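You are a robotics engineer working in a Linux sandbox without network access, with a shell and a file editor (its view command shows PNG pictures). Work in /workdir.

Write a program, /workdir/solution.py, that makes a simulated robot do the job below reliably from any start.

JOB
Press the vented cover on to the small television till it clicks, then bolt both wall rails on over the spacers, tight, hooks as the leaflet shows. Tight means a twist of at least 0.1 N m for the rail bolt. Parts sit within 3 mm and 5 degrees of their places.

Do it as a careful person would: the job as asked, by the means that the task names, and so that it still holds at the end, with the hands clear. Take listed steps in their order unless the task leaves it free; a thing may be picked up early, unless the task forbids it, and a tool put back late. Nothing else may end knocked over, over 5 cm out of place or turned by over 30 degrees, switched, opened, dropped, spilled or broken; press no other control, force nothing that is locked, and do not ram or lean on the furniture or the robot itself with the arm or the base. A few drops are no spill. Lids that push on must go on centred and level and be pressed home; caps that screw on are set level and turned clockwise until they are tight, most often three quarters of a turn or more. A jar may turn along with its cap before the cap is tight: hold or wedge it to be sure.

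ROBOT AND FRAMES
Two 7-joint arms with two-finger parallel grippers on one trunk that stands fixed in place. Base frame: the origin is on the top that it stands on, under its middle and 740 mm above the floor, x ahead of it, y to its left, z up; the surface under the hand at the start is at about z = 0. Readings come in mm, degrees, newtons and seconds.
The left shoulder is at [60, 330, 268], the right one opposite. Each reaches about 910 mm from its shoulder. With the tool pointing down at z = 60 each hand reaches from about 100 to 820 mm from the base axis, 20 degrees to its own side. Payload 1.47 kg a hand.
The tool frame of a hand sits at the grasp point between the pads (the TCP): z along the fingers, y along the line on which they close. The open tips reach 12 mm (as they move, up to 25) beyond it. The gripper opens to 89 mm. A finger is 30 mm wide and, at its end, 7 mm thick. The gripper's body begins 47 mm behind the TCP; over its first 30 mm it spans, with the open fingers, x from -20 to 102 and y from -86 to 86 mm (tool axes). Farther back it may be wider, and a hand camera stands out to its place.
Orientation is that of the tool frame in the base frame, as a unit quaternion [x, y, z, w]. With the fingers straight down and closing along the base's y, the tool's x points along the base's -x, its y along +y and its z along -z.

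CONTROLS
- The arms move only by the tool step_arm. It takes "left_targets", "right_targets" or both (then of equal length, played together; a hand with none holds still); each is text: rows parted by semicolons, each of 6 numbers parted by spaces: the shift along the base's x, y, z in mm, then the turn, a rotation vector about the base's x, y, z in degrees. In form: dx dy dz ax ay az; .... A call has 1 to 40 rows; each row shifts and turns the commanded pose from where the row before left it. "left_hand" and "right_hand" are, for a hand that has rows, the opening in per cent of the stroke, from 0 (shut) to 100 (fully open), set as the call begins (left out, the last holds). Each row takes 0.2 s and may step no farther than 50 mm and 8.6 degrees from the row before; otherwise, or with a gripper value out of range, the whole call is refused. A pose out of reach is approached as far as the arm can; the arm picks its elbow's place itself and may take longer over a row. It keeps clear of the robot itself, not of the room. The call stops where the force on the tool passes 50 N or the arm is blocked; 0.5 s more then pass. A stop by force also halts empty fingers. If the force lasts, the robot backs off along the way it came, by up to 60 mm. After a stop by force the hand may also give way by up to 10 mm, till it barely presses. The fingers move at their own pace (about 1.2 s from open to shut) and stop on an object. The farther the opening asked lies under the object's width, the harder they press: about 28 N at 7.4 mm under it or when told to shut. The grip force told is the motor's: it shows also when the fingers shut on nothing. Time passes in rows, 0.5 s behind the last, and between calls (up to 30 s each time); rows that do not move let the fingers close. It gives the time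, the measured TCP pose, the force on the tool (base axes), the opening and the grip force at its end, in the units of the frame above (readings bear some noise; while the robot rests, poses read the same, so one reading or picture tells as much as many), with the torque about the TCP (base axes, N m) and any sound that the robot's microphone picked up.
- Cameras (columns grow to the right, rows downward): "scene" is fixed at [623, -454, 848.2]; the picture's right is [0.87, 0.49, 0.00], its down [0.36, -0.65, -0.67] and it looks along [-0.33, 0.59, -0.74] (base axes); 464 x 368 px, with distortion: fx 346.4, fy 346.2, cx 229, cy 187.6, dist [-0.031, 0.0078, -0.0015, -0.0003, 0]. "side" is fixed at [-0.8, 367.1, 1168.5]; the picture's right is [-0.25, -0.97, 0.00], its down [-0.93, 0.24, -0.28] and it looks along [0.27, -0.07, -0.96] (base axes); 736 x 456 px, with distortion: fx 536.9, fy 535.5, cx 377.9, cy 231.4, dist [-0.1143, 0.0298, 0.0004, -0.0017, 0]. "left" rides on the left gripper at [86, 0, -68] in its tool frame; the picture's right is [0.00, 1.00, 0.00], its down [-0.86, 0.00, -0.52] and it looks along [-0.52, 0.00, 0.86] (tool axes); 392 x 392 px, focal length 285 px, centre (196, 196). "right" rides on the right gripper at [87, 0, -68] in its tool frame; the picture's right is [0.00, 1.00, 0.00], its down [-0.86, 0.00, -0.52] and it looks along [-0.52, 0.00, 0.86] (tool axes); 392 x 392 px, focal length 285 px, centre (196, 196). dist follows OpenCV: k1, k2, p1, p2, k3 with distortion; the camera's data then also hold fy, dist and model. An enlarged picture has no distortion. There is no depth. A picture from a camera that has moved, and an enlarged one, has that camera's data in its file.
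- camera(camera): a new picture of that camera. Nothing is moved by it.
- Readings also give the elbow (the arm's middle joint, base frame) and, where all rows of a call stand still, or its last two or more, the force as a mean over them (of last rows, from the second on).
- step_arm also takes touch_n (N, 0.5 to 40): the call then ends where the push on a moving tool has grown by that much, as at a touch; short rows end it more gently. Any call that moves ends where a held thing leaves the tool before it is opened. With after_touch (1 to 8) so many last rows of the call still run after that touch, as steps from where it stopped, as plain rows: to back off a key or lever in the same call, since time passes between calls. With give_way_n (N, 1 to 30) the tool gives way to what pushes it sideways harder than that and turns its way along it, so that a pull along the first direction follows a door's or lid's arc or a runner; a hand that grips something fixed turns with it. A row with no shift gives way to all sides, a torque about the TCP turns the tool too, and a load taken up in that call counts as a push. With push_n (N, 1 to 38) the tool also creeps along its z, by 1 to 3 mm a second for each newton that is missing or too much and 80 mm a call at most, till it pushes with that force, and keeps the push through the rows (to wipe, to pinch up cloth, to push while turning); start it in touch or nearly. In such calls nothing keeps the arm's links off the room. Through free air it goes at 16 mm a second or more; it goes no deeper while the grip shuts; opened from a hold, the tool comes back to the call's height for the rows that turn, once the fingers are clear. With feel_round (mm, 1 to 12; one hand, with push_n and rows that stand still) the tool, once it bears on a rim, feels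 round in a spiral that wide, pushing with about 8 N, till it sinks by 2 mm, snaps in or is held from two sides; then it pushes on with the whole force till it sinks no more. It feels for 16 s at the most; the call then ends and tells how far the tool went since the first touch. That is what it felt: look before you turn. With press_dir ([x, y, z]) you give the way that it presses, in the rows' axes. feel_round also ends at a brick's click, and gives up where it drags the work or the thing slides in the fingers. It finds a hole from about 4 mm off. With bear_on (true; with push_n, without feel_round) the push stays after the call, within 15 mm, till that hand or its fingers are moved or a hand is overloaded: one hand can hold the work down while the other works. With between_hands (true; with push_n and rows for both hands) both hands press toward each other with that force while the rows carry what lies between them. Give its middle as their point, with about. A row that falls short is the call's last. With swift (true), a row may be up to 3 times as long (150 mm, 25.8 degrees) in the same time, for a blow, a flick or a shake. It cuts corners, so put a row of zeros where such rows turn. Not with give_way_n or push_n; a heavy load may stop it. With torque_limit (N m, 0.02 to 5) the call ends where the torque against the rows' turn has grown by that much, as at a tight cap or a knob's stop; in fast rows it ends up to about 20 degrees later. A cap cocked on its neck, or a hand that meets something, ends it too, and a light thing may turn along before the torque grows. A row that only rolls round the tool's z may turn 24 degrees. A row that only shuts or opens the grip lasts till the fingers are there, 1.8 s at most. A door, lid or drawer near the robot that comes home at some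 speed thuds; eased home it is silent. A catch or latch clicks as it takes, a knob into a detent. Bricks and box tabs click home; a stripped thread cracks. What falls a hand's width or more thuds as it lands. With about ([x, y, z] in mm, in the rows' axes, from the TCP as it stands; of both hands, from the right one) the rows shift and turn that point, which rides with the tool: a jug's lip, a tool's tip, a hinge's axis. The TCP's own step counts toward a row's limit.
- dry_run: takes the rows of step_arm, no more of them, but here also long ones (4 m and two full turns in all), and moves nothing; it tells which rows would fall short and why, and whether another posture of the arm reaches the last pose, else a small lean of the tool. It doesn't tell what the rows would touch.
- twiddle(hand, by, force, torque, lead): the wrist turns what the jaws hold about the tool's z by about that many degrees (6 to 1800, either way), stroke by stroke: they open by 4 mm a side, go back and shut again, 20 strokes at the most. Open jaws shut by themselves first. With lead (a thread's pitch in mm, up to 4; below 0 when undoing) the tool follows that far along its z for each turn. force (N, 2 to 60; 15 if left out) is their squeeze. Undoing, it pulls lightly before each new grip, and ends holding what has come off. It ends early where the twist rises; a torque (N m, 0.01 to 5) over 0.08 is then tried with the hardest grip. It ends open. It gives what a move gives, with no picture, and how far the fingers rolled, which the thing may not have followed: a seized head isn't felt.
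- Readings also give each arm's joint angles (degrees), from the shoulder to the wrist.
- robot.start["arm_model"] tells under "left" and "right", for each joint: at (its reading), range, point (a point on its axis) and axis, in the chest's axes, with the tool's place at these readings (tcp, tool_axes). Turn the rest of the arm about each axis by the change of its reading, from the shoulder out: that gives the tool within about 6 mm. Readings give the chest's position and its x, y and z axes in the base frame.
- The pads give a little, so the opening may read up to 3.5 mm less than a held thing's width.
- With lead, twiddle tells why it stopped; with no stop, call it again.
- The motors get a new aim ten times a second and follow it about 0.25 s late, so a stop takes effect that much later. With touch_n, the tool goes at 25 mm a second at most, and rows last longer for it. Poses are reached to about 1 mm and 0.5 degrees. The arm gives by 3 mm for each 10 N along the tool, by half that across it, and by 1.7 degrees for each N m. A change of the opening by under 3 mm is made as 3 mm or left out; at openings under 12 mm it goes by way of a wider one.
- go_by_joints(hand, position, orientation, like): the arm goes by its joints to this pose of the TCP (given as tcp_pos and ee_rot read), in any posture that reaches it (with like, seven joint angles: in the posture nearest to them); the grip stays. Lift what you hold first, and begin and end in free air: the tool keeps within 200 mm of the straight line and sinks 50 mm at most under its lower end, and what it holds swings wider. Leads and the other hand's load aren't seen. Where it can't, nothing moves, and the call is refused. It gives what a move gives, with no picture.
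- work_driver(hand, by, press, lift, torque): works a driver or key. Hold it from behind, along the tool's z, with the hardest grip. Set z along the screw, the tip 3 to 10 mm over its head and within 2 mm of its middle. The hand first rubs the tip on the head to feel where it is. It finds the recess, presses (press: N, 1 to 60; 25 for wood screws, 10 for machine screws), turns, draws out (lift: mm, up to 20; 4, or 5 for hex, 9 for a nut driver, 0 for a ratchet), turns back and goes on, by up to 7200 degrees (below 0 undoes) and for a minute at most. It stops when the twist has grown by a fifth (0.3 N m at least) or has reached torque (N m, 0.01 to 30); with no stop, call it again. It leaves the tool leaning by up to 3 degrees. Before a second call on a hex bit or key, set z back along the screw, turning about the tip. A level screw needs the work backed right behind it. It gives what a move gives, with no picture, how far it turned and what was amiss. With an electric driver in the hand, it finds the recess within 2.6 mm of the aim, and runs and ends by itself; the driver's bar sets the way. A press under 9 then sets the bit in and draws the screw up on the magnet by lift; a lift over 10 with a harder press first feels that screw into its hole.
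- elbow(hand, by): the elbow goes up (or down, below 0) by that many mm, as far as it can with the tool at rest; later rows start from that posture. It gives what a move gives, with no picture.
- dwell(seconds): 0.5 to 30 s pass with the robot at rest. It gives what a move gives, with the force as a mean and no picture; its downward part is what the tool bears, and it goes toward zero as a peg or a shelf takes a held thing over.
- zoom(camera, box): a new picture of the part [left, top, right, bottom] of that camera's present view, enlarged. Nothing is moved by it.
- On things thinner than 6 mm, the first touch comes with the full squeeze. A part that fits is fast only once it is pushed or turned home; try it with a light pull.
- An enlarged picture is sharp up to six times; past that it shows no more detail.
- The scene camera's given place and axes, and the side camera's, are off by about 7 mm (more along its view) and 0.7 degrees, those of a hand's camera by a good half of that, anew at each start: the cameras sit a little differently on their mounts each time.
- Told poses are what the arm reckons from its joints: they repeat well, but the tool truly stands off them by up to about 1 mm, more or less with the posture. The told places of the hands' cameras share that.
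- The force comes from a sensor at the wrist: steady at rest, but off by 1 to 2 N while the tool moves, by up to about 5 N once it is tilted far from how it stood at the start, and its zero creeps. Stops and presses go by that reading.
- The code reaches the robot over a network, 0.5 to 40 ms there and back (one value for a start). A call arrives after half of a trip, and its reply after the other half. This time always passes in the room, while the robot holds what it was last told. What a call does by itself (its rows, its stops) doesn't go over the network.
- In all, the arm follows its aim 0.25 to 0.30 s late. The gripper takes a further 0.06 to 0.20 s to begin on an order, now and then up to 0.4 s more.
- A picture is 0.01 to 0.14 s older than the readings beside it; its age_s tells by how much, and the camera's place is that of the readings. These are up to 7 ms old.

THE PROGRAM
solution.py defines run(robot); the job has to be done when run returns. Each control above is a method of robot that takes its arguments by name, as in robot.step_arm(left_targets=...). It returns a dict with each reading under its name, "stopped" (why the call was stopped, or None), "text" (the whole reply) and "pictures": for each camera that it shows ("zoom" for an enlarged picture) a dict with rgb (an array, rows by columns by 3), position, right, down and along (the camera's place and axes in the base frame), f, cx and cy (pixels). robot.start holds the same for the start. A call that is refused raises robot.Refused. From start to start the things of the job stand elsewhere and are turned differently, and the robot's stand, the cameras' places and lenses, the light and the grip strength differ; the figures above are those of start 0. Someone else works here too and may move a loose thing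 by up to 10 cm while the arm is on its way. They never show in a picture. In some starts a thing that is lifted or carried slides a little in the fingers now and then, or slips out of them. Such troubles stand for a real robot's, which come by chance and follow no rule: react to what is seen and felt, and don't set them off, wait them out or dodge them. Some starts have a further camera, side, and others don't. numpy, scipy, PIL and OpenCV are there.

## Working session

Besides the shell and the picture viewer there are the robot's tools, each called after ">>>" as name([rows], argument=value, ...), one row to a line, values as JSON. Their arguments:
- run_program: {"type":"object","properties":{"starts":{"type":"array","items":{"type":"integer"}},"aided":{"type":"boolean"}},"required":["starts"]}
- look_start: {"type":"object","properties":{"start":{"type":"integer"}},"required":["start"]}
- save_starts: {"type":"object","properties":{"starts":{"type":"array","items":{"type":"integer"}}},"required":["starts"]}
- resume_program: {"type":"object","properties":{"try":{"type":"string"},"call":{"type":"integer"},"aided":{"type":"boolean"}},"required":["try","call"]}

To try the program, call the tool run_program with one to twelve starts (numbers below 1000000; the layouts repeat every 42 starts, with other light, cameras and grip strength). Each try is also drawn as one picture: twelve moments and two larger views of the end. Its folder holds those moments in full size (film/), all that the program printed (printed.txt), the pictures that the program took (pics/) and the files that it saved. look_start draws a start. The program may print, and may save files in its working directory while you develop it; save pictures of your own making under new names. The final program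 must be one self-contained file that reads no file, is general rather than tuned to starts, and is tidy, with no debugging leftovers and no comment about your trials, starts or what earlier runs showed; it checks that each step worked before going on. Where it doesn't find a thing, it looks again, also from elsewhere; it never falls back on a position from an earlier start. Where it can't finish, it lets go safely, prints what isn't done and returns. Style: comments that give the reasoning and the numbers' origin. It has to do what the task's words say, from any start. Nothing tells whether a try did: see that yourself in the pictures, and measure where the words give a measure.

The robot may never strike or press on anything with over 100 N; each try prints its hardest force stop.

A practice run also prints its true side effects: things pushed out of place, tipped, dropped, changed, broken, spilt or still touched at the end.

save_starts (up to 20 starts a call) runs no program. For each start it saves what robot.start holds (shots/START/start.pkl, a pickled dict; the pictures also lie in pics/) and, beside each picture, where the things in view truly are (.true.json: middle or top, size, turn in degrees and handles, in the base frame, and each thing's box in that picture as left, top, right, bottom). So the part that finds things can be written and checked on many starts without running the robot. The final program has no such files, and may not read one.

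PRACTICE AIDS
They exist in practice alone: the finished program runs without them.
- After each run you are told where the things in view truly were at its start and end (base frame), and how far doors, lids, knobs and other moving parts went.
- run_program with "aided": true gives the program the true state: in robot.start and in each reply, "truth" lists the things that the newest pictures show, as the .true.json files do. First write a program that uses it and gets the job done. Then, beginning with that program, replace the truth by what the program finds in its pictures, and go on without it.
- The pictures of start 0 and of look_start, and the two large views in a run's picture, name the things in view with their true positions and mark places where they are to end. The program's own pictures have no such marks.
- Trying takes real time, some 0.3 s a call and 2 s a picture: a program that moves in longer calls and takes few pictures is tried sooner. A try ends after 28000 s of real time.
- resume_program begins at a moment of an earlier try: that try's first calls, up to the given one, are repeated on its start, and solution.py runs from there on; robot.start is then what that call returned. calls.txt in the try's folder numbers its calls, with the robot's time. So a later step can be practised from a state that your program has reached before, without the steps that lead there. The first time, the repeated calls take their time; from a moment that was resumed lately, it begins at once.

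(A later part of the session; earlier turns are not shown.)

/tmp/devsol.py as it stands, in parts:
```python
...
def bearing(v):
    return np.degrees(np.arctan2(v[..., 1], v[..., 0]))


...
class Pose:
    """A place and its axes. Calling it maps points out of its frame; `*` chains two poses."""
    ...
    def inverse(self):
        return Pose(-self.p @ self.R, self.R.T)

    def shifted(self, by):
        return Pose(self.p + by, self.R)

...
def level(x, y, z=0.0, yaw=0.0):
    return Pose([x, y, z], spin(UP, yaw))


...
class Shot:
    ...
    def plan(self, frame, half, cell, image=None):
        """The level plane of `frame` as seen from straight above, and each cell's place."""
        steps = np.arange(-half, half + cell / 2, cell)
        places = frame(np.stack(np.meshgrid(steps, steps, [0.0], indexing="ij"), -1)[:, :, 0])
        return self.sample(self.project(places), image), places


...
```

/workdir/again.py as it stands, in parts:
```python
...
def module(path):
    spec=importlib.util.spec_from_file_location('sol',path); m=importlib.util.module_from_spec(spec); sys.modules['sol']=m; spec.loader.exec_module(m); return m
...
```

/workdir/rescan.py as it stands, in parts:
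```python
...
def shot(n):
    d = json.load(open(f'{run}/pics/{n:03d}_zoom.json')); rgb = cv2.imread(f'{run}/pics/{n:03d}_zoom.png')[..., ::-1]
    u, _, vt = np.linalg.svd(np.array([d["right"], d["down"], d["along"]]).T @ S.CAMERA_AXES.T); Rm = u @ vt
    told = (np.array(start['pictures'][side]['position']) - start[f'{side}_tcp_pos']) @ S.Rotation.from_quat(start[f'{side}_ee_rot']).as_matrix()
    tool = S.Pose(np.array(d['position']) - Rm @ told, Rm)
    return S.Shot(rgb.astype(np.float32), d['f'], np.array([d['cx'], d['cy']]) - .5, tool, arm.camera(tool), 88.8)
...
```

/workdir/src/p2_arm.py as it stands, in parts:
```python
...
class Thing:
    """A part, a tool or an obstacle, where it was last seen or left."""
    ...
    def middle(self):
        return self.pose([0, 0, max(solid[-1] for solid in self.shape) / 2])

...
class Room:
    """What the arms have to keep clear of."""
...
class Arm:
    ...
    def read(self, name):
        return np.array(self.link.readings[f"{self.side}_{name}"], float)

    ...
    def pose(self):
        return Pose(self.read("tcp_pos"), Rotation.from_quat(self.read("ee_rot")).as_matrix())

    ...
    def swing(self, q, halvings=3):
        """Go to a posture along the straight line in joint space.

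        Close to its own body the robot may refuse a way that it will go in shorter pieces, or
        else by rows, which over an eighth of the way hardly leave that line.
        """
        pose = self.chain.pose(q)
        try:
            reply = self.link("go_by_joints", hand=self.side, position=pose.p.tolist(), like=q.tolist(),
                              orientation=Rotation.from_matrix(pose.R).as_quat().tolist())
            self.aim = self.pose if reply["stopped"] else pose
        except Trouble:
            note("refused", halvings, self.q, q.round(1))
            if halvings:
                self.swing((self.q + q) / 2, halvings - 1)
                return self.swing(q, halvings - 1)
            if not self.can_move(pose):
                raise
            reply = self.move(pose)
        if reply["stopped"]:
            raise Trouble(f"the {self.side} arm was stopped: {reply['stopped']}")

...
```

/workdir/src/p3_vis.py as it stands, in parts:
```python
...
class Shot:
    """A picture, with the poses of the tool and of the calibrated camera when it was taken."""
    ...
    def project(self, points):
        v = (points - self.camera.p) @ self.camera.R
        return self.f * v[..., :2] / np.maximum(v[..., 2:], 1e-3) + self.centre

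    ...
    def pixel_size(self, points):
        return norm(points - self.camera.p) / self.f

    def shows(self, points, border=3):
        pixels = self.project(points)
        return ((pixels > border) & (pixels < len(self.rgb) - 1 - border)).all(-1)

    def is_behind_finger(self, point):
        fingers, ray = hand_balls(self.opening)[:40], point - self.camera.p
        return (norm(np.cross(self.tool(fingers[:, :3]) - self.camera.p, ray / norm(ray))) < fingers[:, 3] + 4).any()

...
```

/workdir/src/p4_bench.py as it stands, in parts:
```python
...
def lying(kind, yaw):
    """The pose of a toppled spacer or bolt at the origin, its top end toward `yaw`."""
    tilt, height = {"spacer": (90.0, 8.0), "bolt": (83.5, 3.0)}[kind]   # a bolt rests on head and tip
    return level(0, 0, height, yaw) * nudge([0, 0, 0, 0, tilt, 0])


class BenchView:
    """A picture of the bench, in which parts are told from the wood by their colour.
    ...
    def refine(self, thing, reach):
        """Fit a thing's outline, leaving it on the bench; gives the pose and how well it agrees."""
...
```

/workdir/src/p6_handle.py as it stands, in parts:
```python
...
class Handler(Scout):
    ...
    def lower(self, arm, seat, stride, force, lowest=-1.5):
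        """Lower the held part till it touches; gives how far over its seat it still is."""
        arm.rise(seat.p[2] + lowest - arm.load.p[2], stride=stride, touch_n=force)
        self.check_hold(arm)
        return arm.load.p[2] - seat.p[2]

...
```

```bash
cd /workdir && cat src/p6_handle.py
```

```text
# -------------------------------------------------------------------------------- taking things

# How far back along the fingers the hand first looks at a part, and where it measures it again.
HOVER = {"cover": 150.0, "spacer": 90.0, "rail": 140.0, "bolt": 80.0, "driver": 110.0}
NEAR = {"cover": 40.0, "spacer": 30.0, "rail": 40.0, "bolt": 30.0, "driver": 80.0}
# How far over its place a part arrives: clear of all that can be on the set by then.
OVER_SEAT = {"cover": 55.0, "spacer": 50.0, "rail": 60.0, "bolt": 55.0, "driver": 30.0}
# For a look at a held part: the height on it to aim at, the width to take in, and the fit's grain.
IN_HAND = {"cover": (15, 400, 1.3), "spacer": (5, 44, 0.5), "rail": (15, 400, 1.3),
           "bolt": (11, 50, 0.5), "driver": (100, 60, 0.7)}


@dataclass
class Grasp:
    """A planned way to take a thing."""

    arm: Arm
    thing: Thing
    tool: Pose          # in the thing's frame
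    width: float        # of the thing between the pads
    opening: float      # of the fingers on their way in
    q: np.ndarray       # the posture from which the hand goes in


def grips(thing):
    """The ways to take a thing: (tool pose in its frame, width held, opening, cost).

    The fingers close level, but may lean about that line where the hand has no room upright.
    """
    pitches = [0] if thing.kind == "driver" else [0, 10, -10, 20, -20, 30, -30, 40, -40]
    # Turns of the hand, places in x and in y, width, opening, the height of the fingers' lowest
    # corner (as low as lets them stay clear of the cover or the rail at the part's seat) and cost.
    ways = {
        "cover": [((0, 180), [0], [0], 36, 54, 25.0, 0), ((90, 270), [5], [0], 70, 84, 25.0, 1)],
        "spacer": [(range(0, 360, 15), [0], [0], 16, 28, 6.0, 0)],
        # A rail that lies right beside something can still be taken by its other wall.
        "rail": [((0, 180), [0, -25, 25, -50], [0], 34, 42, 2.0, 0), ((0, 180), [0], [-16, 16], 2, 16, 5.0, 5)],
        "bolt": [(range(0, 360, 15), [0], [0], 11, 24, 18.5, 0)],
        # The red end of the direction bar, at +y, would hide the bit from the camera.
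        "driver": [((0, 90, 180), [0], [0], 42, 64, 157.0, 0)],
    }[thing.kind]
    for yaws, xs, ys, width, opening, low, cost in ways:
        for yaw, x, y, pitch in product(yaws, xs, ys, pitches):
            R = down(yaw, pitch)
            # A leaning pad is a V that points down, so hold a small part close to its corner.
            inset = max(4, 15 - abs(pitch) / 2) if thing.small else 15
            on_pad = [-np.sign(pitch) * (15 - inset), 0, finger_reach(width)]
            height = low + inset * abs(np.sin(np.radians(pitch)))
            awkward = abs(x) / 25 + abs(pitch) / 8 + (pitch < 0) * abs(pitch) / 25
            yield Pose([x, y, height] - R @ on_pad, R), width, opening, cost + awkward


def edge_grips(thing):
    """The ways to take a spacer or bolt from right beside something, with the hand leaning away.

    The part is held near the pads' upper corner, so that little of them sticks out behind it.
    Their lower corner is then 1.5 mm over the bench at least, but too low for the part's seat.
    """
    width, height = {"spacer": (16, 11.5), "bolt": (11, 24.0)}[thing.kind]
    for yaw, pitch in product(range(0, 360, 15), [15, -15, 25, -25, 33, -33, 45]):
        lean = np.radians(abs(pitch))
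        inset = min(25, (height - 1.5 - 3 * np.cos(lean)) / np.sin(lean))
        on_pad = [-np.sign(pitch) * (15 - inset), 0, finger_reach(width) - 3]
        R = down(yaw, pitch)
        yield Pose(height * UP - R @ on_pad, R), width, width + 10, abs(pitch) / 25


def righting_grips(thing):
    """The ways to take a toppled spacer or bolt such that a quarter turn of the hand stands it up.

    The hand lies nearly flat either when it takes the part or when it sets it down. The places
    given for a corner of the pads keep them 1.3 mm over the bench both times.
    """
    width, ways = {"spacer": (16, [(180, 70, 15, (6.7, 0, 29.5)), (0, -20, -15, (6.7, 0, 11.6))]),
                   "bolt": (11, [(180, 60, 15, (4.8, 0, 27.5)), (0, -20, -15, (4.2, 0, 22.0))])}[thing.kind]
    for rank, (yaw, pitch, corner, place) in enumerate(ways):
        R = down(yaw, pitch)
        yield Pose(place - R @ [corner, 0, finger_reach(width)], R), width, width + 14, rank


def lying_grips(thing):
    """The ways to take a toppled spacer or bolt only to lay it where there is room to stand it up.

    It is held by its thickest place or, where it lies alongside something, by its ends. Leaning
    pads take it 2 mm from their lowest corner, which stays 1.3 mm over the bench.
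    """
    thickness, thickest, length = {"spacer": (16, 7, 14), "bolt": (11, 24, 26)}[thing.kind]
    for yaw, pitch in product([0, 90, 180, 270], [0, 15, -15, 30, -30, 45]):
        width, x, cost = (length, length / 2, 16) if yaw % 180 else (thickness, thickest, 10)
        R = down(yaw, pitch)
        on_pad = [-np.sign(pitch) * 13, 0, finger_reach(width)]
        tool = Pose([x, 0, 1.3 + 2 * abs(R[2, 0])] - R @ on_pad, R)
        yield lying(thing.kind, 0).inverse() * tool, width, width + 10, cost + abs(pitch) / 8


def by_its_ends(grip):
    return abs(grip.R[1, 2]) > 0.7


def held_as(kind, grip):
    """A part's pose in the tool frame; a round part's x is turned into the fingers' middle plane."""
    if kind not in ("spacer", "bolt") or by_its_ends(grip):
        return grip
    return grip * level(0, 0, 0, bearing(grip.R[1, :2] @ [[0, -1], [1, 0]]))


def seat_options(kind, seat):
    """The poses that will do for a part. Fingers that hold a bolt have to lie along the rail."""
    turns = {"spacer": range(0, 360, 30), "bolt": (0, 180), "driver": range(0, 360, 30)}.get(kind, (0,))
    return [seat * level(0, 0, 0, yaw) for yaw in turns]


def stack(poses):
    return np.array([pose.p for pose in poses]), np.array([pose.R for pose in poses])


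def held_outline(kind, eye):
    """The edges of a part between the fingers that show from `eye`, in the part's frame."""
    toward = bearing(eye)
    near, far = (toward - 60, toward + 60), (toward + 120, toward + 240)
    if kind == "spacer":
        return np.r_[circle(8, 14 * UP, 0, 14, near), circle(8, 14 * UP, 0, 18, far),
                     circle(3.2, 14 * UP, 0, 20), circle(8, 0, 0, 18, near)]
    if kind == "bolt":
        return np.r_[circle(5.5, 22 * UP, 0, 12, near), circle(4.4, 26 * UP, 0, 24),
                     circle(2.95, 1.1 * UP, 0, 20, (toward - 80, toward + 80))]
    if kind == "cover":
        return np.r_[pierced(cover_holes(0), eye, 2), oblong(0, 80, 85, 23, 0, 5)]
    if kind == "rail":
        return np.r_[pierced(rail_slots(0, 2), eye, 2), oblong(90, 10, 15, 26, 1)]
    # The lower edge of the driver's blue body; the bit itself mirrors whatever is round it.
    return moved(line([21, -13, 116.7], [21, 13, 116.7], 1, 16), level(0, 0, 0, 90 * round(toward / 90)))


class Handler(Scout):
    """Takes parts from the bench, carries them and puts them down."""

    def plan_grasp(self, thing, options, seats=()):
        """The best of these ways to take a thing, by an arm that can also bring it to all `seats`."""
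        p, R = stack([thing.pose * option[0] for option in options])
        openings = np.array([option[2] for option in options])
        best = (np.inf, None)
        for arm in self.arms:
            if norm(thing.pose.p - arm.base) > 850:
                continue
            costs = np.array([option[3] for option in options]) + 0.7 * arm.parked
            for tried, tool in self.failures(thing):
                # Shun the spot where the fingers were, and more so the same hand within 25 degrees.
                alike = (norm(p - tool.p) < 20) & (abs(R[:, :, 1] @ tool.R[:, 1]) > 0.9)
                costs += alike * (1 + 2 * (tried is arm) * ((R * tool.R).sum((1, 2)) > 2.8))
            hovers = np.zeros((len(options), 7))
            for opening in np.unique(openings):
                some = openings == opening
                hovers[some], cost = self.plan_approach(arm, thing, p[some], R[some], opening)
                costs[some] += cost
            onward = {}
            for i in np.argsort(costs):
                if costs[i] >= best[0]:
                    break
                tool, width, opening, _ = options[i]
                grip = held_as(thing.kind, tool.inverse())
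                key = tuple(np.r_[grip.p, grip.R[0]].round(1))
                if key not in onward:
                    onward[key] = max((self.plan_seat(arm, thing, grip, width, seat)[2] for seat in seats), default=0)
                if costs[i] + onward[key] < best[0]:
                    best = (costs[i] + onward[key], Grasp(arm, thing, tool, width, opening, hovers[i]))
        return best[1]

    def plan_approach(self, arm, thing, p, R, opening):
        """For each tool pose at a thing: the posture to start from, and the cost of the way in."""
        around = dict(opening=opening, ignore=[thing], snug=True)
        q, costs = arm.postures(p, R, **around)
        for back in np.array([0.3, 0.6, 1.0]) * HOVER[thing.kind]:
            live = np.flatnonzero(np.isfinite(costs))
            if len(live):
                q[live], reached = arm.chain.solve(p[live] - back * R[live, :, 2], R[live], q[live])
                costs[live[~reached | (arm.gaps(q[live], with_other=False, **around) < 6)]] = np.inf
        return q, costs + arm.chain.strain(q) / 2

    def plan_seat(self, arm, thing, grip, width, seat):
        """The best of a part's allowed poses in a seat: (that pose, the posture over it, cost)."""
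        options = seat_options(thing.kind, seat)
        extra = np.zeros(len(options))
        if thing.kind == "driver":      # at full stretch the bit may lean a little toward the arm
            axis = np.cross(UP, arm.base - seat.p * [1, 1, 0])
            leans = [0, 1.5, 3]
            extra = np.repeat(leans, len(options))
            options = [Pose(o.p, spin(axis / norm(axis), lean) @ o.R) for lean in leans for o in options]
        p, R = stack([option * grip.inverse() for option in options])
        # A grasp is chosen to leave room at the seat, but once made is not given up for a millimetre.
        clearance, least_gap = (4, 0) if arm.held else (0, 6)
        q, costs = arm.postures(p + clearance * UP, R, least_gap=least_gap, opening=width, ignore=[thing], snug=True)
        q, reached = arm.chain.solve(p + OVER_SEAT[thing.kind] * UP, R, q)
        costs = np.where(reached, costs + extra + arm.chain.strain(q) / 2 + abs(q - arm.q)[:, 6] / 400, np.inf)
        return options[costs.argmin()], q[costs.argmin()], costs.min()

    def measure(self, arm, thing):
        """Measure a thing on the bench from close by; False if it is not where it was."""
        if thing.kind == "driver":
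            found = BenchView(arm.look(thing.pose([0, 0, 220]), 90), self.room).drivers()
            pose, agreement = (found[0].pose, 1) if found else (None, 0)
        elif thing.on_set:
            shot = arm.look(thing.middle(), 60 if thing.small else 260)
            found, agreement = refine_on_set([shot], thing, [3, 3, 0, 0, 0, 2], 0.8 if thing.small else 1.5)
            pose = found.pose
        else:
            view = BenchView(arm.look(thing.middle(), 60 if thing.small else 260), self.room)
            pose, agreement = view.refine(thing, 4 if thing.small else 6)
            if thing.kind == "cover":       # from close by its ends may be out of view, but not its holes
                pose, _ = fit(view.shot, cover_holes(-1), pose, [6, 6, 0, 0, 0, 0], 1.3)
            note("bore", round(view.bore(replace(thing, pose=pose)), 2), round(agreement, 2))
            # Without its bore a spacer does not stand or lie as it seemed to. But the end of one
            # that lies may be in shade, and then a flawless outline has to do.
            if view.bore(replace(thing, pose=pose)) < -0.5 and not (thing.toppled and agreement > 0.9):
                agreement = 0
        note("measure", thing.kind, round(agreement, 2), None if pose is None else (pose.p - thing.pose.p).round(1))
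        if agreement < 0.5 or norm(pose.p - thing.pose.p) > 6:
            return False
        thing.pose = pose
        return True

    def take(self, grasp):
        """Go to a thing, make sure of its place on the way down, grip it and lift it."""
        arm, thing, planned = grasp.arm, grasp.thing, grasp.thing.pose
        self.failed.append((thing.middle(), arm, planned * grasp.tool))
        self.go(arm, grasp.q)
        hover, self.lost_at = arm.aim, planned.p
        if thing.kind != "driver":
            self.scan(arm.picture([0, 0, PICTURE, PICTURE]))
        moved_by = norm(thing.pose(25 * np.eye(3)) - planned(25 * np.eye(3))).max()
        if thing not in self.room.things or moved_by > 8 or not self.measure(arm, thing):
            seen = thing.pose
            if thing.small:
                self.scan(arm.look(thing.middle(), 80), close_up=True)
            if thing in self.room.things and thing.pose is seen is planned:
                self.room.things.remove(thing)
            raise Trouble(f"the {thing.kind} is not where it was")
        tool, near = thing.pose * grasp.tool, level(0, 0, -NEAR[thing.kind])
        if np.isinf(self.plan_approach(arm, thing, *stack([tool]), grasp.opening)[1][0]) or not arm.can_move(tool):
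            raise Trouble(f"the hand has no room at the {thing.kind}")
        try:
            arm.move(tool * near, opening=grasp.opening)
            if not self.measure(arm, thing):
                raise Trouble(f"the {thing.kind} has been moved")
            tool = thing.pose * grasp.tool
            arm.settle(tool * near)
            self.close_on(arm, thing, Pose(tool.p + arm.aim.p - (tool * near).p, tool.R), grasp.width, grasp.opening)
        except Trouble:
            arm.move(arm.aim * level(0, 0, -NEAR[thing.kind]))
            arm.move(hover)
            if thing.kind != "driver":
                self.scan(arm.picture([0, 0, PICTURE, PICTURE]))
            raise
        self.failed.pop()
        arm.home, self.lost_at = thing.pose, None
        note("grip", thing.kind, arm.side, arm.opening, (tool.p - arm.pose.p).round(1), round(180 - tool.tilt))
        arm.grip = held_as(thing.kind, Pose(arm.pose.p, tool.R).inverse() * thing.pose)
        arm.grip.p[1] = grasp.tool.inverse().p[1]       # the fingers have centred it
        if thing.kind not in ("cover", "rail") and not thing.toppled:
            self.measure_grip(arm, lifted=False)
        arm.move(arm.aim * level(0, 0, -HOVER[thing.kind]))
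        self.measure_grip(arm)

    def close_on(self, arm, thing, tool, width, opening):
        """Feel the way to a tool pose and grip the thing that should be there."""
        arm.move(tool, touch_n=7)
        if norm(arm.pose.p - tool.p) > 3:
            raise Trouble(f"the fingers were held up on the way to the {thing.kind}")
        arm.set_opening(0)
        if not max(width - 4, SHUT) < arm.opening < width + 2:      # the pads give by up to 3.5 mm
            arm.set_opening(opening)
            raise Trouble(f"the {thing.kind} is not between the fingers")
        arm.held, arm.width, thing.fitted = thing, arm.opening, False

    def fetch(self, kind, seats):
        """Have a part of this kind in a hand that can bring it to all `seats`; gives that arm."""
        for arm in self.arms:
            if arm.held:
                return arm
        if not self.loose(kind) or self.lost_at is not None and not self.has_all(kind):
            self.find_lost(kind)
        if not self.loose(kind):
            raise Missing(f"no {kind} is to be found")
        small = kind in ("spacer", "bolt")
        for second_look in (False, True):
            for thing in self.loose(kind) if second_look else ():
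                with suppress(Trouble):     # from afar a part may seem toppled or hemmed in when it is not
                    arm = self.view(self.arms, thing.middle(), 260, pitches=(10, 25, -8, -20))
                    self.scan(arm.panorama())
                    if small:
                        self.scan(arm.look(thing.middle(), 80), close_up=True)
            for thing in self.loose(kind):
                if not (thing.toppled or small and len(self.failures(thing)) > 1):
                    if grasp := self.plan_grasp(thing, list(grips(thing)), seats):
                        self.take(grasp)
                        return grasp.arm
        for thing in self.loose(kind) if small else ():
            ways = (righting_grips, lying_grips) if thing.toppled else (edge_grips, grips)
            if grasp := self.plan_grasp(thing, [option for way in ways for option in way(thing)]):
                self.take(grasp)
                self.set_down(grasp.arm)
                raise Trouble(f"a {kind} had first to be moved to a free spot")
        # An unknown obstacle within the fingers' 40 mm may be a mere corner of the mat, cut off in
        # some picture. Forget it: a real one will show again as the hand comes near.
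        for other, thing in product(self.loose("other"), self.loose(kind)):
            if other in self.room.things and prism_gaps(thing.middle(), other.prisms()) < 40:
                self.room.things.remove(other)
        raise Trouble(f"no hand can take a {kind}")

    def check_hold(self, arm):
        """Notice a part that has left the fingers: they have then shut, unless they caught an edge of it."""
        if arm.held and arm.opening < max(arm.width - 3, SHUT):
            thing, arm.held, self.lost_at = arm.held, None, arm.pose.p
            self.room.things.remove(thing)
            arm.step([STILL] * 2)       # time for them to come to rest
            if arm.opening > SHUT and arm.read("finger_force") > 10:
                arm.put_down()
            raise Trouble(f"the {thing.kind} slipped out of the fingers")

    def measure_grip(self, arm, lifted=True):
        """Look how a part sits in the fingers.

        Till it is lifted its height is known, and the picture tells how far along the pads it is.
        From then on it can slide down and tip. One picture cannot tell that from a slide along the
        pads, which its weight does not cause.
        """
        self.check_hold(arm)
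        if by_its_ends(arm.grip):       # the pads hide all that could be measured
            return
        kind, load = arm.held.kind, arm.load
        height, width, grain = IN_HAND[kind]
        shot = arm.look(load(height * UP), width)
        if kind == "driver":
            shot = shot.showing(150 + 80 * np.log((shot.rgb[..., 2] + 8) / (shot.rgb[..., 0] + 8)).clip(0, 1))
        # A frame in the middle of the pads with the part's z and the line on which they close.
        across, upward = np.array([0.0, 1, 0]), arm.grip.R[:, 2]
        pad = Pose([0, 0, 18], np.c_[np.cross(across, upward), across, upward])
        outline = moved(held_outline(kind, load.inverse()(shot.camera.p)), pad.inverse() * arm.grip)
        spans = [0, 0.5, 10, 0, 8, 0] if lifted else [2.5, 0.5, 0, 0, 0, 0]
        if kind == "driver":            # one edge tells one thing
            spans = [0, 0, 14, 0, 0, 0] if lifted else [3, 0, 0, 0, 0, 0]
        pose, agreement = fit(shot, outline, shot.tool * pad, spans, grain)
        if lifted:      # a glint can pass for an edge: a far-off fit has to be clearly the better one
            close_by = fit(shot, outline, shot.tool * pad, np.minimum(spans, grain), grain)
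            pose, agreement = close_by if close_by[1] > agreement - 0.1 else (pose, agreement)
        change = (shot.tool * pad).inverse() * pose
        note("in hand", kind, int(lifted), change.p.round(1), round(turn_between(np.eye(3), change.R)[1], 1), round(agreement, 2))
        # Less than three grains is no slide, but the error of this measurement.
        slid = norm(change(outline[:, :3]) - outline[:, :3]).mean() > 3 * grain
        if agreement > 0.5 and (slid or not lifted):
            arm.grip = pad * change * pad.inverse() * arm.grip
        peek(arm)

    def bring(self, arm, seat):
        """Carry what an arm holds to over its seat; gives the pose that it is to have there."""
        seat, q, cost = self.plan_seat(arm, arm.held, arm.grip, arm.width, seat)
        if np.isinf(cost):
            self.set_down(arm)
            raise Trouble("the part sat in the fingers so that it could not be brought to its place")
        self.go(arm, q)
        self.measure_grip(arm)
        return seat

    def hold_at(self, arm, seat, height, within=0.4):
        arm.settle((seat * arm.grip.inverse()).shifted(height * UP), within)
        self.check_hold(arm)

    def lower(self, arm, seat, stride, force, lowest=-1.5):
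        """Lower the held part till it touches; gives how far over its seat it still is."""
        arm.rise(seat.p[2] + lowest - arm.load.p[2], stride=stride, touch_n=force)
        self.check_hold(arm)
        return arm.load.p[2] - seat.p[2]

    def let_go(self, arm, pose, opening, height):
        """Leave the held thing at `pose` and draw the hand straight up; gives where the hand was."""
        tool = arm.pose
        arm.held.pose, arm.held = pose, None
        arm.set_opening(opening)
        arm.rise(height, stride=20)
        arm.aim = arm.pose
        return tool

    def resting_places(self, arm):
        """Poses in which the held thing could be left, the best first.

        That is where it was taken from, but for a small part a free spot: upright if the grip
        allows it, else lying such that it can then be stood up.
        """
        thing = arm.held
        if not thing.small:
            yield arm.home
            return
        spots = arm.home.p * [1, 1, 0] + np.column_stack(grid(*[range(-400, 401, 50)] * 2, [0]))
        room = np.minimum(prism_gaps(spots, self.room.prisms([thing])),
                          prism_gaps(spots, arm.column() + arm.other.column()) - 55)
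        usable = self.room.on_bench(spots, 80) & (spots[:, 0] > 100) & (room > 45)
        spots = spots[usable][np.argsort((norm(spots - arm.home.p) - 2 * room.clip(0, 120))[usable])]
        yield from (level(*spot) for spot in spots[:16])
        for spot in spots[:6] if thing.toppled else ():
            for yaw in range(0, 360, 45):
                place = level(*spot) * lying(thing.kind, yaw)
                if self.plan_grasp(replace(thing, pose=place), list(righting_grips(thing))):
                    yield place

    def set_down(self, arm):
        """Put the held thing on the bench, or the driver into its block."""
        thing, opening = arm.held, arm.width + 12
        spins = range(0, 360, 30) if thing.small else [0]
        for rest in self.resting_places(arm):
            places = [rest * level(0, 0, 0, yaw) for yaw in spins if rest.tilt < 20 or yaw % 180 == 0]
            q, costs = self.plan_approach(arm, thing, *stack([place * arm.grip.inverse() for place in places]), opening)
            if np.isfinite(costs.min()):
                break
        else:
            raise Trouble(f"the {thing.kind} cannot be set down")
        place = places[costs.argmin()]
        self.go(arm, q[costs.argmin()])
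        self.measure_grip(arm)
        if thing.kind == "driver":
            rest = self.sheathe(arm, place)
        else:
            self.hold_at(arm, place, 15, within=2)
            self.lower(arm, place, 1, 2.5)
        thing.certain, thing.on_set = False, thing.on_set and not thing.small
        tool = self.let_go(arm, rest, opening, NEAR[thing.kind] + 20)
        if not thing.small:     # another grip may do better than the one given up
            self.failed.append((thing.middle(), arm, tool))

    def sheathe(self, arm, home):
        """Put the driver's bit into the hole in its block, which is 4.8 mm in radius and 64 deep."""
        mouth = home([0, 0, 64])
        for reach in (5, 50):
            hole = find_ring(arm.look(mouth, 30 + 2 * reach), mouth, 4.8, 0, reach)
            note("hole", None if hole is None else (hole - mouth).round(1))
            if hole is not None:
                break
        else:
            raise Trouble("the hole in the driver's block was not found")
        home = home.shifted(hole - mouth)
        self.hold_at(arm, home, 70, within=0.6)
        if self.lower(arm, home, 4, 5) > 6:     # the tip or the bit's shoulder is on the rim
            arm.press(5, feel_round=4)
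            self.lower(arm, home, 4, 8)
        note("home", arm.load.p[2] - home.p[2])
        if arm.load.p[2] - home.p[2] > 6:
            raise Trouble("the driver does not go into its block")
        return home
```

```bash
cd /workdir && cat src/x_lie.py; cat src/dev.py; cat /tmp/c.py; sed -n '/^def run/,$p' src/p7_job.py; grep -n "def " src/p7_job.py src/p3_vis.py
```

```text
# ===== development only: topple a part and lay it, by its ends, alongside the mat or the mast
_persist = Job.persist
def hard_places(self, kind, which):
    r, length = {'spacer': (8, 14), 'bolt': (5.5, 26)}[kind]
    tv = self.room.tv
    if which == 'mat':
        return [tv * level(-140 - r - 2, y) * lying(kind, yaw) for y in (-60, 60, -120, 120, 0) for yaw in (90, 270)]
    return [level(*(spin(UP, a) @ [d, 0, 0])[:2], 0, a) * lying(kind, yaw) for d in (88, 97) for a in (25, -25, 0, 50, -50) for yaw in (90, 270)]
def lay(self, kind, boss, which):
    arm = self.fetch(kind, [self.seat(kind, boss)]); thing = arm.held
    rest = next(r for r in self.resting_places(arm))
    rests = [r for r, _ in zip(self.resting_places(arm), range(16))]
    for rest in rests:      # let it go leaning by 55 degrees
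        places = [rest * level(0, 0, 7, yaw) * nudge([0, 0, 0, 0, t, 0]) for yaw in range(0, 360, 30) for t in (55, -55)]
        q, costs = self.plan_approach(arm, thing, *stack([p * arm.grip.inverse() for p in places]), 30)
        if np.isfinite(costs.min()): break
    self.go(arm, q[costs.argmin()]); self.hold_at(arm, places[costs.argmin()], 0, within=2)
    self.let_go(arm, rest, 30, 80); self.room.things.remove(thing)
    arm = self.view(self.arms, rest.p, 260, pitches=(25, 10)); self.scan(arm.panorama())
    thing = min(self.loose(kind), key=lambda t: norm(t.middle() - rest.p))
    self.scan(arm.look(thing.middle(), 80), close_up=True)
    note('LAID', kind, thing.middle().round(), round(thing.pose.tilt))
    if not thing.toppled: return
    for _ in range(3):
        try:
            grasp = self.plan_grasp(thing, [o for o in lying_grips(thing) if by_its_ends(o[0].inverse()) and (abs(o[0].R[0, 2]) < 0.98) == (which == 'mat')])
            self.take(grasp); break
        except Trouble as t: note('LAY TROUBLE', t)
    self.resting_places = lambda arm: hard_places(self, kind, which)
    try: self.set_down(grasp.arm)
    except Trouble as t:
        note('LAY TROUBLE', t); del self.resting_places; self.set_down(grasp.arm); return
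    del self.resting_places
    note('LAID at', which, thing.middle().round(), round(bearing(thing.pose.R[:, 2])))
    self.room.things.remove(thing); self.lost_at = thing.middle(); peek(None)
def persist(self, step, *a):
    if step.__name__ in ('fit_spacer', 'fit_bolt') and a[0] in (0, 2):
        kind = step.__name__[4:]
        try: lay(self, kind, a[0], 'mat' if a[0] else 'mast')
        except Exception: note('TROUBLE in lay', traceback.format_exc()[-400:]); self.back_off()
    return _persist(self, step, *a)
Job.persist = persist


# ===== development only: record every call for offline replay
import pickle, time, traceback
class Rec:
    def __init__(s, robot):
        s._r = robot; s.start = robot.start; s.Refused = robot.Refused; s.log = []
    def __getattr__(s, name):
        def call(**kw):
            try:
                r = getattr(s._r, name)(**kw)
            except s._r.Refused as e:
                s.log.append((name, kw, str(e))); raise
            keep = dict(r); keep['pictures'] = {k: dict(p, rgb=cv2.imencode('.png', p['rgb'])[1]) for k, p in r.get('pictures', {}).items()}
            s.log.append((name, kw, keep))
            return r
        return call
_run = run
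def run(robot):
    global REC
    REC = rec = Rec(robot); t0 = time.process_time()
    try:
        _run(rec)
    except Exception:
        print(traceback.format_exc()[-1500:])
    finally:
        pickle.dump((robot.start, rec.log), open('rec.pkl', 'wb'))
        print('calls', len(rec.log), 'cpu', round(time.process_time() - t0))
LOG = []
def note(*a):
    if 'REC' not in globals(): return LOG.append(a)
    open('notes.txt', 'a').write(' '.join(str(x) for x in (len(REC.log), *a)).replace('\n', ' ') + '\n')
    if str(a[0]).startswith('TROUBLE'): print(len(REC.log), *a)
NAMES = {'spacer': 'rail spacer', 'bolt': 'rail bolt', 'rail': 'short wall rail', 'cover': 'vented cover', 'driver': 'electric cross screwdriver'}
def peek(arm):
    """aided runs only: log the true pose of the held thing against the believed one"""
    if 'truth' not in REC.start: return
    if arm is None or arm.held is None:
        T = REC._r.camera(camera='scene')['truth']; T = T['things'] if isinstance(T, dict) else T
        note('truth', [(t['name'][-8:], t['centre'], t.get('yaw'), t.get('tilt')) for t in T]); return
    T = REC._r.camera(camera=arm.side)['truth']; T = T['things'] if isinstance(T, dict) else T
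    k = arm.held.kind; pose = arm.pose * arm.grip
    if k == 'driver': note('bolts', [[round(v) for v in t['centre']] for t in T if t['name'] == NAMES['bolt']])
    mid = pose([0, 0, {'spacer': 7, 'bolt': 13, 'rail': 13, 'cover': 19.5, 'driver': 153}[k]])
    c = [t for t in T if t['name'] == NAMES[k]]
    if not c: note('peek', k, 'unseen'); return
    t = min(c, key=lambda t: norm(t['centre'] - mid))
    note('peek', k, 'off(tool)', ((t['centre'] - mid) @ arm.pose.R).round(1), 'tilt', t.get('tilt'), round(pose.tilt, 1), 'yaw', round(wrap(t['yaw'] - pose.yaw, 90)) if k in ('rail', 'cover', 'driver') else '')
import sys; sys.path.insert(0,'/workdir')
from again import *
import pickle
m=module('solution.py'); m.note=lambda *a:None
S=pickle.load(open('/tmp/lie.pkl','rb'))
class R:
    Refused=Refused
def mk(s):
    r=R(); r.start=s['start']; job=m.Job(r); job.link.readings.update(s['readings'])
    job.room.tv=m.Pose(*s['tv']); job.room.surveyed=True
    for k,p,Rm,sh,f,c,o in s['things']: job.room.things.append(m.Thing(k,m.Pose(p,Rm),sh,f,c,o))
    return job
for k,s in S.items():
    job=mk(s); t=job.loose('bolt')[0]
    print(k,'tv',job.room.tv.p.round(1),round(job.room.tv.yaw,1),t.pose.R.round(2).tolist())
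    g=job.plan_grasp(t,[o for w in (m.righting_grips,m.lying_grips) for o in w(t)])
    print(k,None if g is None else (g.arm.side,g.width,(t.pose*g.tool).p.round(1),(t.pose*g.tool).R.round(2).tolist()))
import numpy as np
from itertools import product
def lg(thing,corner,pitches):
    thickness, thickest, length = {"spacer": (16, 7, 14), "bolt": (11, 24, 26)}[thing.kind]
    for yaw, pitch in product([0, 90, 180, 270], pitches):
        width, x, cost = (length, length / 2, 16) if yaw % 180 else (thickness, thickest, 10)
        R = m.down(yaw, pitch)
        on_pad = [-np.sign(pitch) * corner, 0, m.finger_reach(width)]
        tool = m.Pose([x, 0, 1.3 + (15-corner) * abs(R[2, 0])] - R @ on_pad, R)
        yield m.lying(thing.kind, 0).inverse() * tool, width, width + 10, cost + abs(pitch) / 8
job=mk(S['346']); t=job.loose('bolt')[0]
print('middle',t.middle(), 'mat edge x', job.room.tv([-140,0,0]))
for corner in (12,13,13.5,14):
    g=job.plan_grasp(t,list(lg(t,corner,[0,15,-15,30,-30,45])))
    print(corner,None if g is None else (g.arm.side,g.width,(t.pose*g.tool).p.round(1),(t.pose*g.tool).R.round(2).tolist()))
t.pose=m.level(*t.pose.p[:2])*m.lying('bolt',m.bearing(t.pose.R[:,2]))
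for corner in (12,13,13.5,14):
    g=job.plan_grasp(t,list(lg(t,corner,[0,15,-15,30,-30,45])))
    print('snapped',corner,None if g is None else (g.arm.side,g.width,(t.pose*g.tool).p.round(1),(t.pose*g.tool).R.round(2).tolist()))
def run(robot):
    Job(robot).run()
src/p7_job.py:8:def hears(reply, *sounds):
src/p7_job.py:15:    def seat(self, kind, *bosses):
src/p7_job.py:19:    def uncover(self, arm, boss):
src/p7_job.py:28:    def sight(self, arm, boss, reach=6.0):
src/p7_job.py:38:    def seated_top(self, arm, kind, boss, seat):
src/p7_job.py:47:    def has_dropped_in(self, kind, boss):
src/p7_job.py:60:    def take_back(self, arm, thing, tool, width, opening):
src/p7_job.py:68:    def fit_cover(self):
src/p7_job.py:88:    def fit_spacer(self, boss):
src/p7_job.py:121:    def fit_rail(self, *bosses):
src/p7_job.py:158:    def rail_error(self, arm, bosses):
src/p7_job.py:170:    def fit_bolt(self, boss):
src/p7_job.py:208:    def tighten(self, boss):
src/p7_job.py:230:    def put_driver_back(self):
src/p7_job.py:235:    def persist(self, step, *arguments):
src/p7_job.py:257:    def back_off(self):
src/p7_job.py:269:    def clear_hands(self):
src/p7_job.py:280:    def prepare(self):
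src/p7_job.py:287:    def find_parts(self):
src/p7_job.py:293:    def run(self):
src/p7_job.py:311:def run(robot):
src/p3_vis.py:18:    def project(self, points):
src/p3_vis.py:22:    def on_plane(self, pixels, z):
src/p3_vis.py:28:    def pixel_size(self, points):
src/p3_vis.py:31:    def shows(self, points, border=3):
src/p3_vis.py:35:    def is_behind_finger(self, point):
src/p3_vis.py:39:    def sample(self, pixels, image=None):
src/p3_vis.py:45:    def showing(self, image):
src/p3_vis.py:49:    def plan(self, frame, half, cell, image=None):
src/p3_vis.py:59:def circle(radius, centre, polarity, count=40, arc=(0, 360)):
src/p3_vis.py:65:def line(start, end, polarity, count=12):
src/p3_vis.py:70:def oblong(x, half_x, half_y, z, polarity, spacing=3.0):
src/p3_vis.py:77:def moved(outline, pose):
src/p3_vis.py:81:def pierced(outline, eye, depth):
src/p3_vis.py:89:def normals_in(shot, points, tangents):
src/p3_vis.py:96:def contrast(shot, image, pixels, across, polarity):
src/p3_vis.py:102:def search(views, start, spans, grain):
src/p3_vis.py:121:def find_edges(shot, image, outline, reach):
src/p3_vis.py:138:def fit_views(views, start, spans, grain):
src/p3_vis.py:151:    def unpack(x):
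src/p3_vis.py:156:    def misses(x):
src/p3_vis.py:174:def fit(shot, outline, start, spans, grain):
src/p3_vis.py:178:def radii(half, cell):
src/p3_vis.py:183:def mean_over(image, mask):
src/p3_vis.py:187:def ring_scores(shot, frame, half, inner, outer, cell=0.7):
src/p3_vis.py:206:def find_ring(shot, place, inner, outer, reach):
src/p3_vis.py:219:def find_slot(shot, start):
src/p3_vis.py:230:def find_square(maps, places, yaws):
src/p3_vis.py:245:def find_board(shot):
src/p3_vis.py:259:def calibrate(sightings, tv):
src/p3_vis.py:261:    def misses(x):
```

```bash
cd /workdir && sed -n 1,57p src/p3_vis.py && cat > /tmp/pn.py <<'E'
import sys,json,glob,numpy as np,cv2
sys.path.insert(0,'/workdir')
from again import module
def load(path='/tmp/cur.py'):
    open(path,'w').write(''.join(open(f).read() for f in sorted(glob.glob('/workdir/src/p[0-7]_*.py'))))
    m=module(path); m.note=lambda *a:None; m.peek=lambda *a:None; return m
def shot(m,run,n):
    d=json.load(open(f'{run}/pics/{n:03d}_zoom.json')); rgb=cv2.imread(f'{run}/pics/{n:03d}_zoom.png')[...,::-1].astype(np.float32)
    u,_,vt=np.linalg.svd(np.array([d['right'],d['down'],d['along']]).T); cam=m.Pose(d['position'],u@vt)
    tool=cam*m.Pose(m.CAMERA_PLACE,m.CAMERA_AXES).inverse()
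    return m.Shot(rgb,d['f'],np.array([d['cx'],d['cy']])-0.5,tool,cam,88.8)
def panos(run):
    D={int(f.split('/')[-1][:3]):json.load(open(f)) for f in sorted(glob.glob(run+'/pics/*_zoom.json'))}
    return [n for n in D if all(n+k in D and D[n+k]['position']==D[n]['position'] and abs(D[n+k]['f']-D[n]['f'])<1 for k in range(4)) and D[n]['cx']>D[n+1]['cx']+100 and D[n]['cy']>D[n+2]['cy']+100]
def pano(m,run,n):
    S=[shot(m,run,n+k) for k in range(4)]; a,b,c,d=(s.rgb for s in S)
    upper = np.hstack([a, b * a[:, -2:].sum() / b[:, :2].sum()]); lower = np.hstack([c, d * c[:, -2:].sum() / d[:, :2].sum()])
    return m.replace(S[0], rgb=np.vstack([upper, lower * upper[-2:].sum() / lower[:2].sum()]))
E
cat > /tmp/t1.py <<'E'
import sys; sys.path.insert(0,'/tmp')
from pn import *
m=load(); run='runs/058_start402'; P=np.array([502,-54,5.]); room=m.Room(); room.tv=m.level(300,160.5); ims=[]
N=panos(run); print(len(N))
for n in N:
    if n<300: continue
    s=pano(m,run,n)
    if not s.shows(P,30) or s.is_behind_finger(P): continue
    v=m.BenchView(s,room)
    strange,size=v.strange>0.5,s.pixel_size(v.ground)
    core=m.ndimage.distance_transform_edt(strange)*size>20
    large=core.any()&(m.ndimage.distance_transform_edt(~core)*size<20.5)
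    rest=m.ndimage.binary_opening(strange&~large,iterations=2)
    u,w=s.project(P); k=45/s.pixel_size(P)
    M=np.array([[100/k,0,100-u*100/k],[0,100/k,100-w*100/k]])
    im=np.dstack([strange*120,large*200,rest*255]).astype(np.uint8)
    a=cv2.warpAffine(s.rgb[...,::-1].clip(0,255).astype(np.uint8),M,(200,200)); b=cv2.warpAffine(im,M,(200,200),flags=0)
    cv2.putText(a,str(n),(3,15),0,0.5,(0,255,255),1); ims.append(np.hstack([a,b]))
    if len(ims)==15: break
while len(ims)%3: ims.append(np.zeros_like(ims[0]))
cv2.imwrite('v/a.png',np.vstack([np.hstack(ims[i:i+3]) for i in range(0,len(ims),3)]))
E
python3 /tmp/t1.py
```

```text
# --------------------------------------------------------------------------------------- vision

PICTURE = 392           # a hand camera's width and height in pixels,
FOCAL = 284.6           # and its nominal focal length; each picture tells its own


@dataclass
class Shot:
    """A picture, with the poses of the tool and of the calibrated camera when it was taken."""

    rgb: np.ndarray
    f: float
    centre: np.ndarray
    tool: Pose
    camera: Pose
    opening: float

    def project(self, points):
        v = (points - self.camera.p) @ self.camera.R
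        return self.f * v[..., :2] / np.maximum(v[..., 2:], 1e-3) + self.centre

    def on_plane(self, pixels, z):
        """Where the rays through these pixels meet the level plane at height z."""
        flat = (np.asarray(pixels, float) - self.centre) / self.f
        rays = np.concatenate([flat, np.ones_like(flat[..., :1])], -1) @ self.camera.R.T
        return self.camera.p + rays * ((z - self.camera.p[2]) / np.minimum(rays[..., 2:], -1e-3))

    def pixel_size(self, points):
        return norm(points - self.camera.p) / self.f

    def shows(self, points, border=3):
        pixels = self.project(points)
        return ((pixels > border) & (pixels < len(self.rgb) - 1 - border)).all(-1)

    def is_behind_finger(self, point):
        fingers, ray = hand_balls(self.opening)[:40], point - self.camera.p
        return (norm(np.cross(self.tool(fingers[:, :3]) - self.camera.p, ray / norm(ray))) < fingers[:, 3] + 4).any()

    def sample(self, pixels, image=None):
        """The picture's values at these pixels, NaN outside it."""
        image = self.rgb if image is None else image
        return cv2.remap(image, np.clip(pixels, -9, 9999).astype(np.float32), None, cv2.INTER_LINEAR,
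                         borderValue=(np.nan,) * 3)

    def showing(self, image):
        """The same view with a one-channel image in place of its colours."""
        return replace(self, rgb=np.dstack([image] * 3).astype(np.float32))

    def plan(self, frame, half, cell, image=None):
        """The level plane of `frame` as seen from straight above, and each cell's place."""
        steps = np.arange(-half, half + cell / 2, cell)
        places = frame(np.stack(np.meshgrid(steps, steps, [0.0], indexing="ij"), -1)[:, :, 0])
        return self.sample(self.project(places), image), places


# An outline is an array of edge points: place, tangent and polarity. Tangents run anticlockwise
# round a patch that is lighter (+1) or darker (-1) than its surroundings, or just different (0).
15
```

View /workdir/v/a.png

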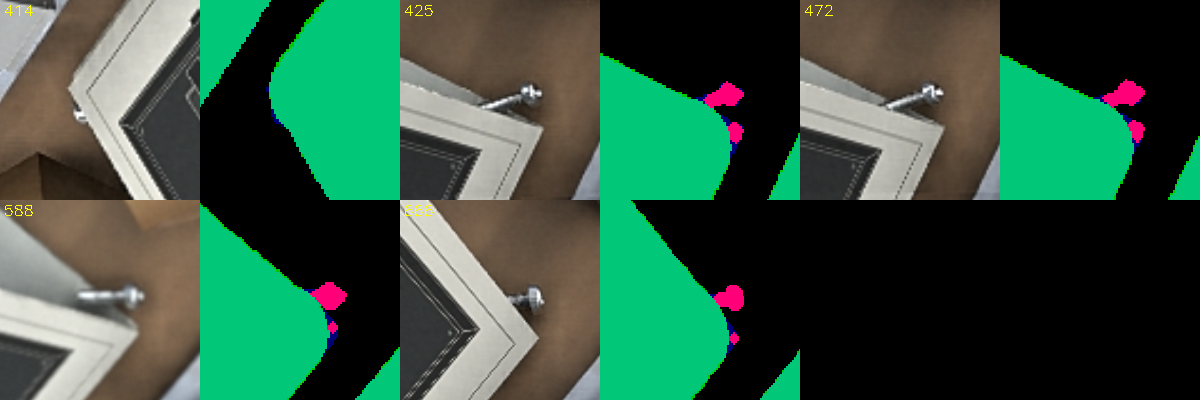

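```bash
cd /workdir && python3 - <<'E'
import json,glob
seen={}
for s in range(42):
    L=T=None
    for f in glob.glob(f'shots/{s}/pics/*.true.json'):
        d=json.load(open(f)); d=d['things'] if isinstance(d,dict) else d
        for t in d:
            if t['name']=='leaflet': L=t
            if t['name']=='small television': T=t
    if L and T: seen[s]=(round(L['centre'][0]-T['centre'][0]+7),round(L['centre'][1]-T['centre'][1]),L.get('yaw'),T.get('yaw'))
    if s==0: print(L)
print(seen)
E
cat > /tmp/t2.py <<'E'
import sys,pickle; sys.path.insert(0,'/tmp')
from pn import *
m=load(); run='runs/058_start402'; P=np.array([502,-54,5.]); room=m.Room(); room.tv=m.level(300,160.5); ims=[]
for n in (425,466,477,676):
    s=shot(m,run,n); v=m.BenchView(s,room); best=[]
    for yaw in range(0,360,15):
        t=m.Thing('bolt',m.lying('bolt',yaw)); t.pose=t.pose.shifted((P-t.middle())*[1,1,0])
        p,a=v.refine(t,6); best.append((round(a,2),yaw,m.replace(t,pose=p).middle().round(1),round(m.bearing(p.R[:,2]))))
    print(n,sorted(best,key=lambda b:-b[0])[:3])
    view,_=s.plan(m.level(502,-54,2),60,0.3); ims.append(np.nan_to_num(view[::-1,::-1,::-1]).clip(0,255).astype(np.uint8))
cv2.imwrite('v/a.png',np.hstack(ims))
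E
python3 /tmp/t2.py
```

```text
{'name': 'leaflet', 'centre': [631.0, 210.0, 133.0], 'size': [420.0, 193.0, 265.0], 'yaw': -90.0, 'tilt': 0, 'foot_top_z': [0.0, 265.0], 'box': [0, 207, 145, 392]}
{0: (281, 0, -90.0, -90.0), 1: (281, 0, -90.0, -90.0), 3: (281, 0, -90.0, -90.0), 6: (281, 0, -90.0, -90.0), 9: (281, 0, -90.0, -90.0), 10: (281, 0, -90.0, -90.0), 11: (278, -17, -91.0, -90.0), 12: (281, 0, -90.0, -90.0), 13: (281, 0, -90.0, -90.0), 14: (281, 0, -90.0, -90.0), 15: (281, -17, -90.0, -90.0), 18: (281, 0, -90.0, -90.0), 20: (281, 0, -90.0, -90.0), 23: (281, 0, -90.0, -90.0), 24: (281, 0, -90.0, -90.0), 25: (281, 0, -90.0, -90.0), 26: (273, 7, -90.0, -90.0), 27: (281, 0, -90.0, -90.0), 28: (281, 0, -90.0, -90.0), 29: (281, 0, -90.0, -90.0), 30: (281, 0, -90.0, -90.0), 31: (281, 0, -90.0, -90.0), 32: (275, 12, -90.0, -90.0), 33: (278, -28, -91.0, -90.0), 34: (281, 0, -90.0, -90.0), 35: (281, 0, -90.0, -90.0), 36: (281, 0, -90.0, -90.0), 37: (281, 0, -90.0, -90.0), 38: (277, 1, -91.0, -90.0), 40: (280, -13, -89.0, -90.0)}
425 [(0.67, 270, array([499.9, -54.5,   4.5]), -137), (0.65, 255, array([500.2, -54.7,   4.5]), -139), (0.64, 210, array([500.5, -54.8,   4.5]), -142)]
466 [(0.53, 210, array([499.9, -52.6,   4.5]), -140), (0.52, 240, array([500. , -52.2,   4.5]), -139), (0.51, 225, array([500.2, -52.3,   4.5]), -140)]
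477 [(0.6, 195, array([500.7, -54.4,   4.5]), -146), (0.59, 225, array([500.3, -54. ,   4.5]), -141), (0.59, 240, array([500.1, -53.9,   4.5]), -140)]
676 [(0.56, 255, array([499.4, -52.5,   4.5]), -135), (0.55, 240, array([499.5, -52.5,   4.5]), -136), (0.52, 60, array([499.1, -53. ,   4.5]), 40)]
```

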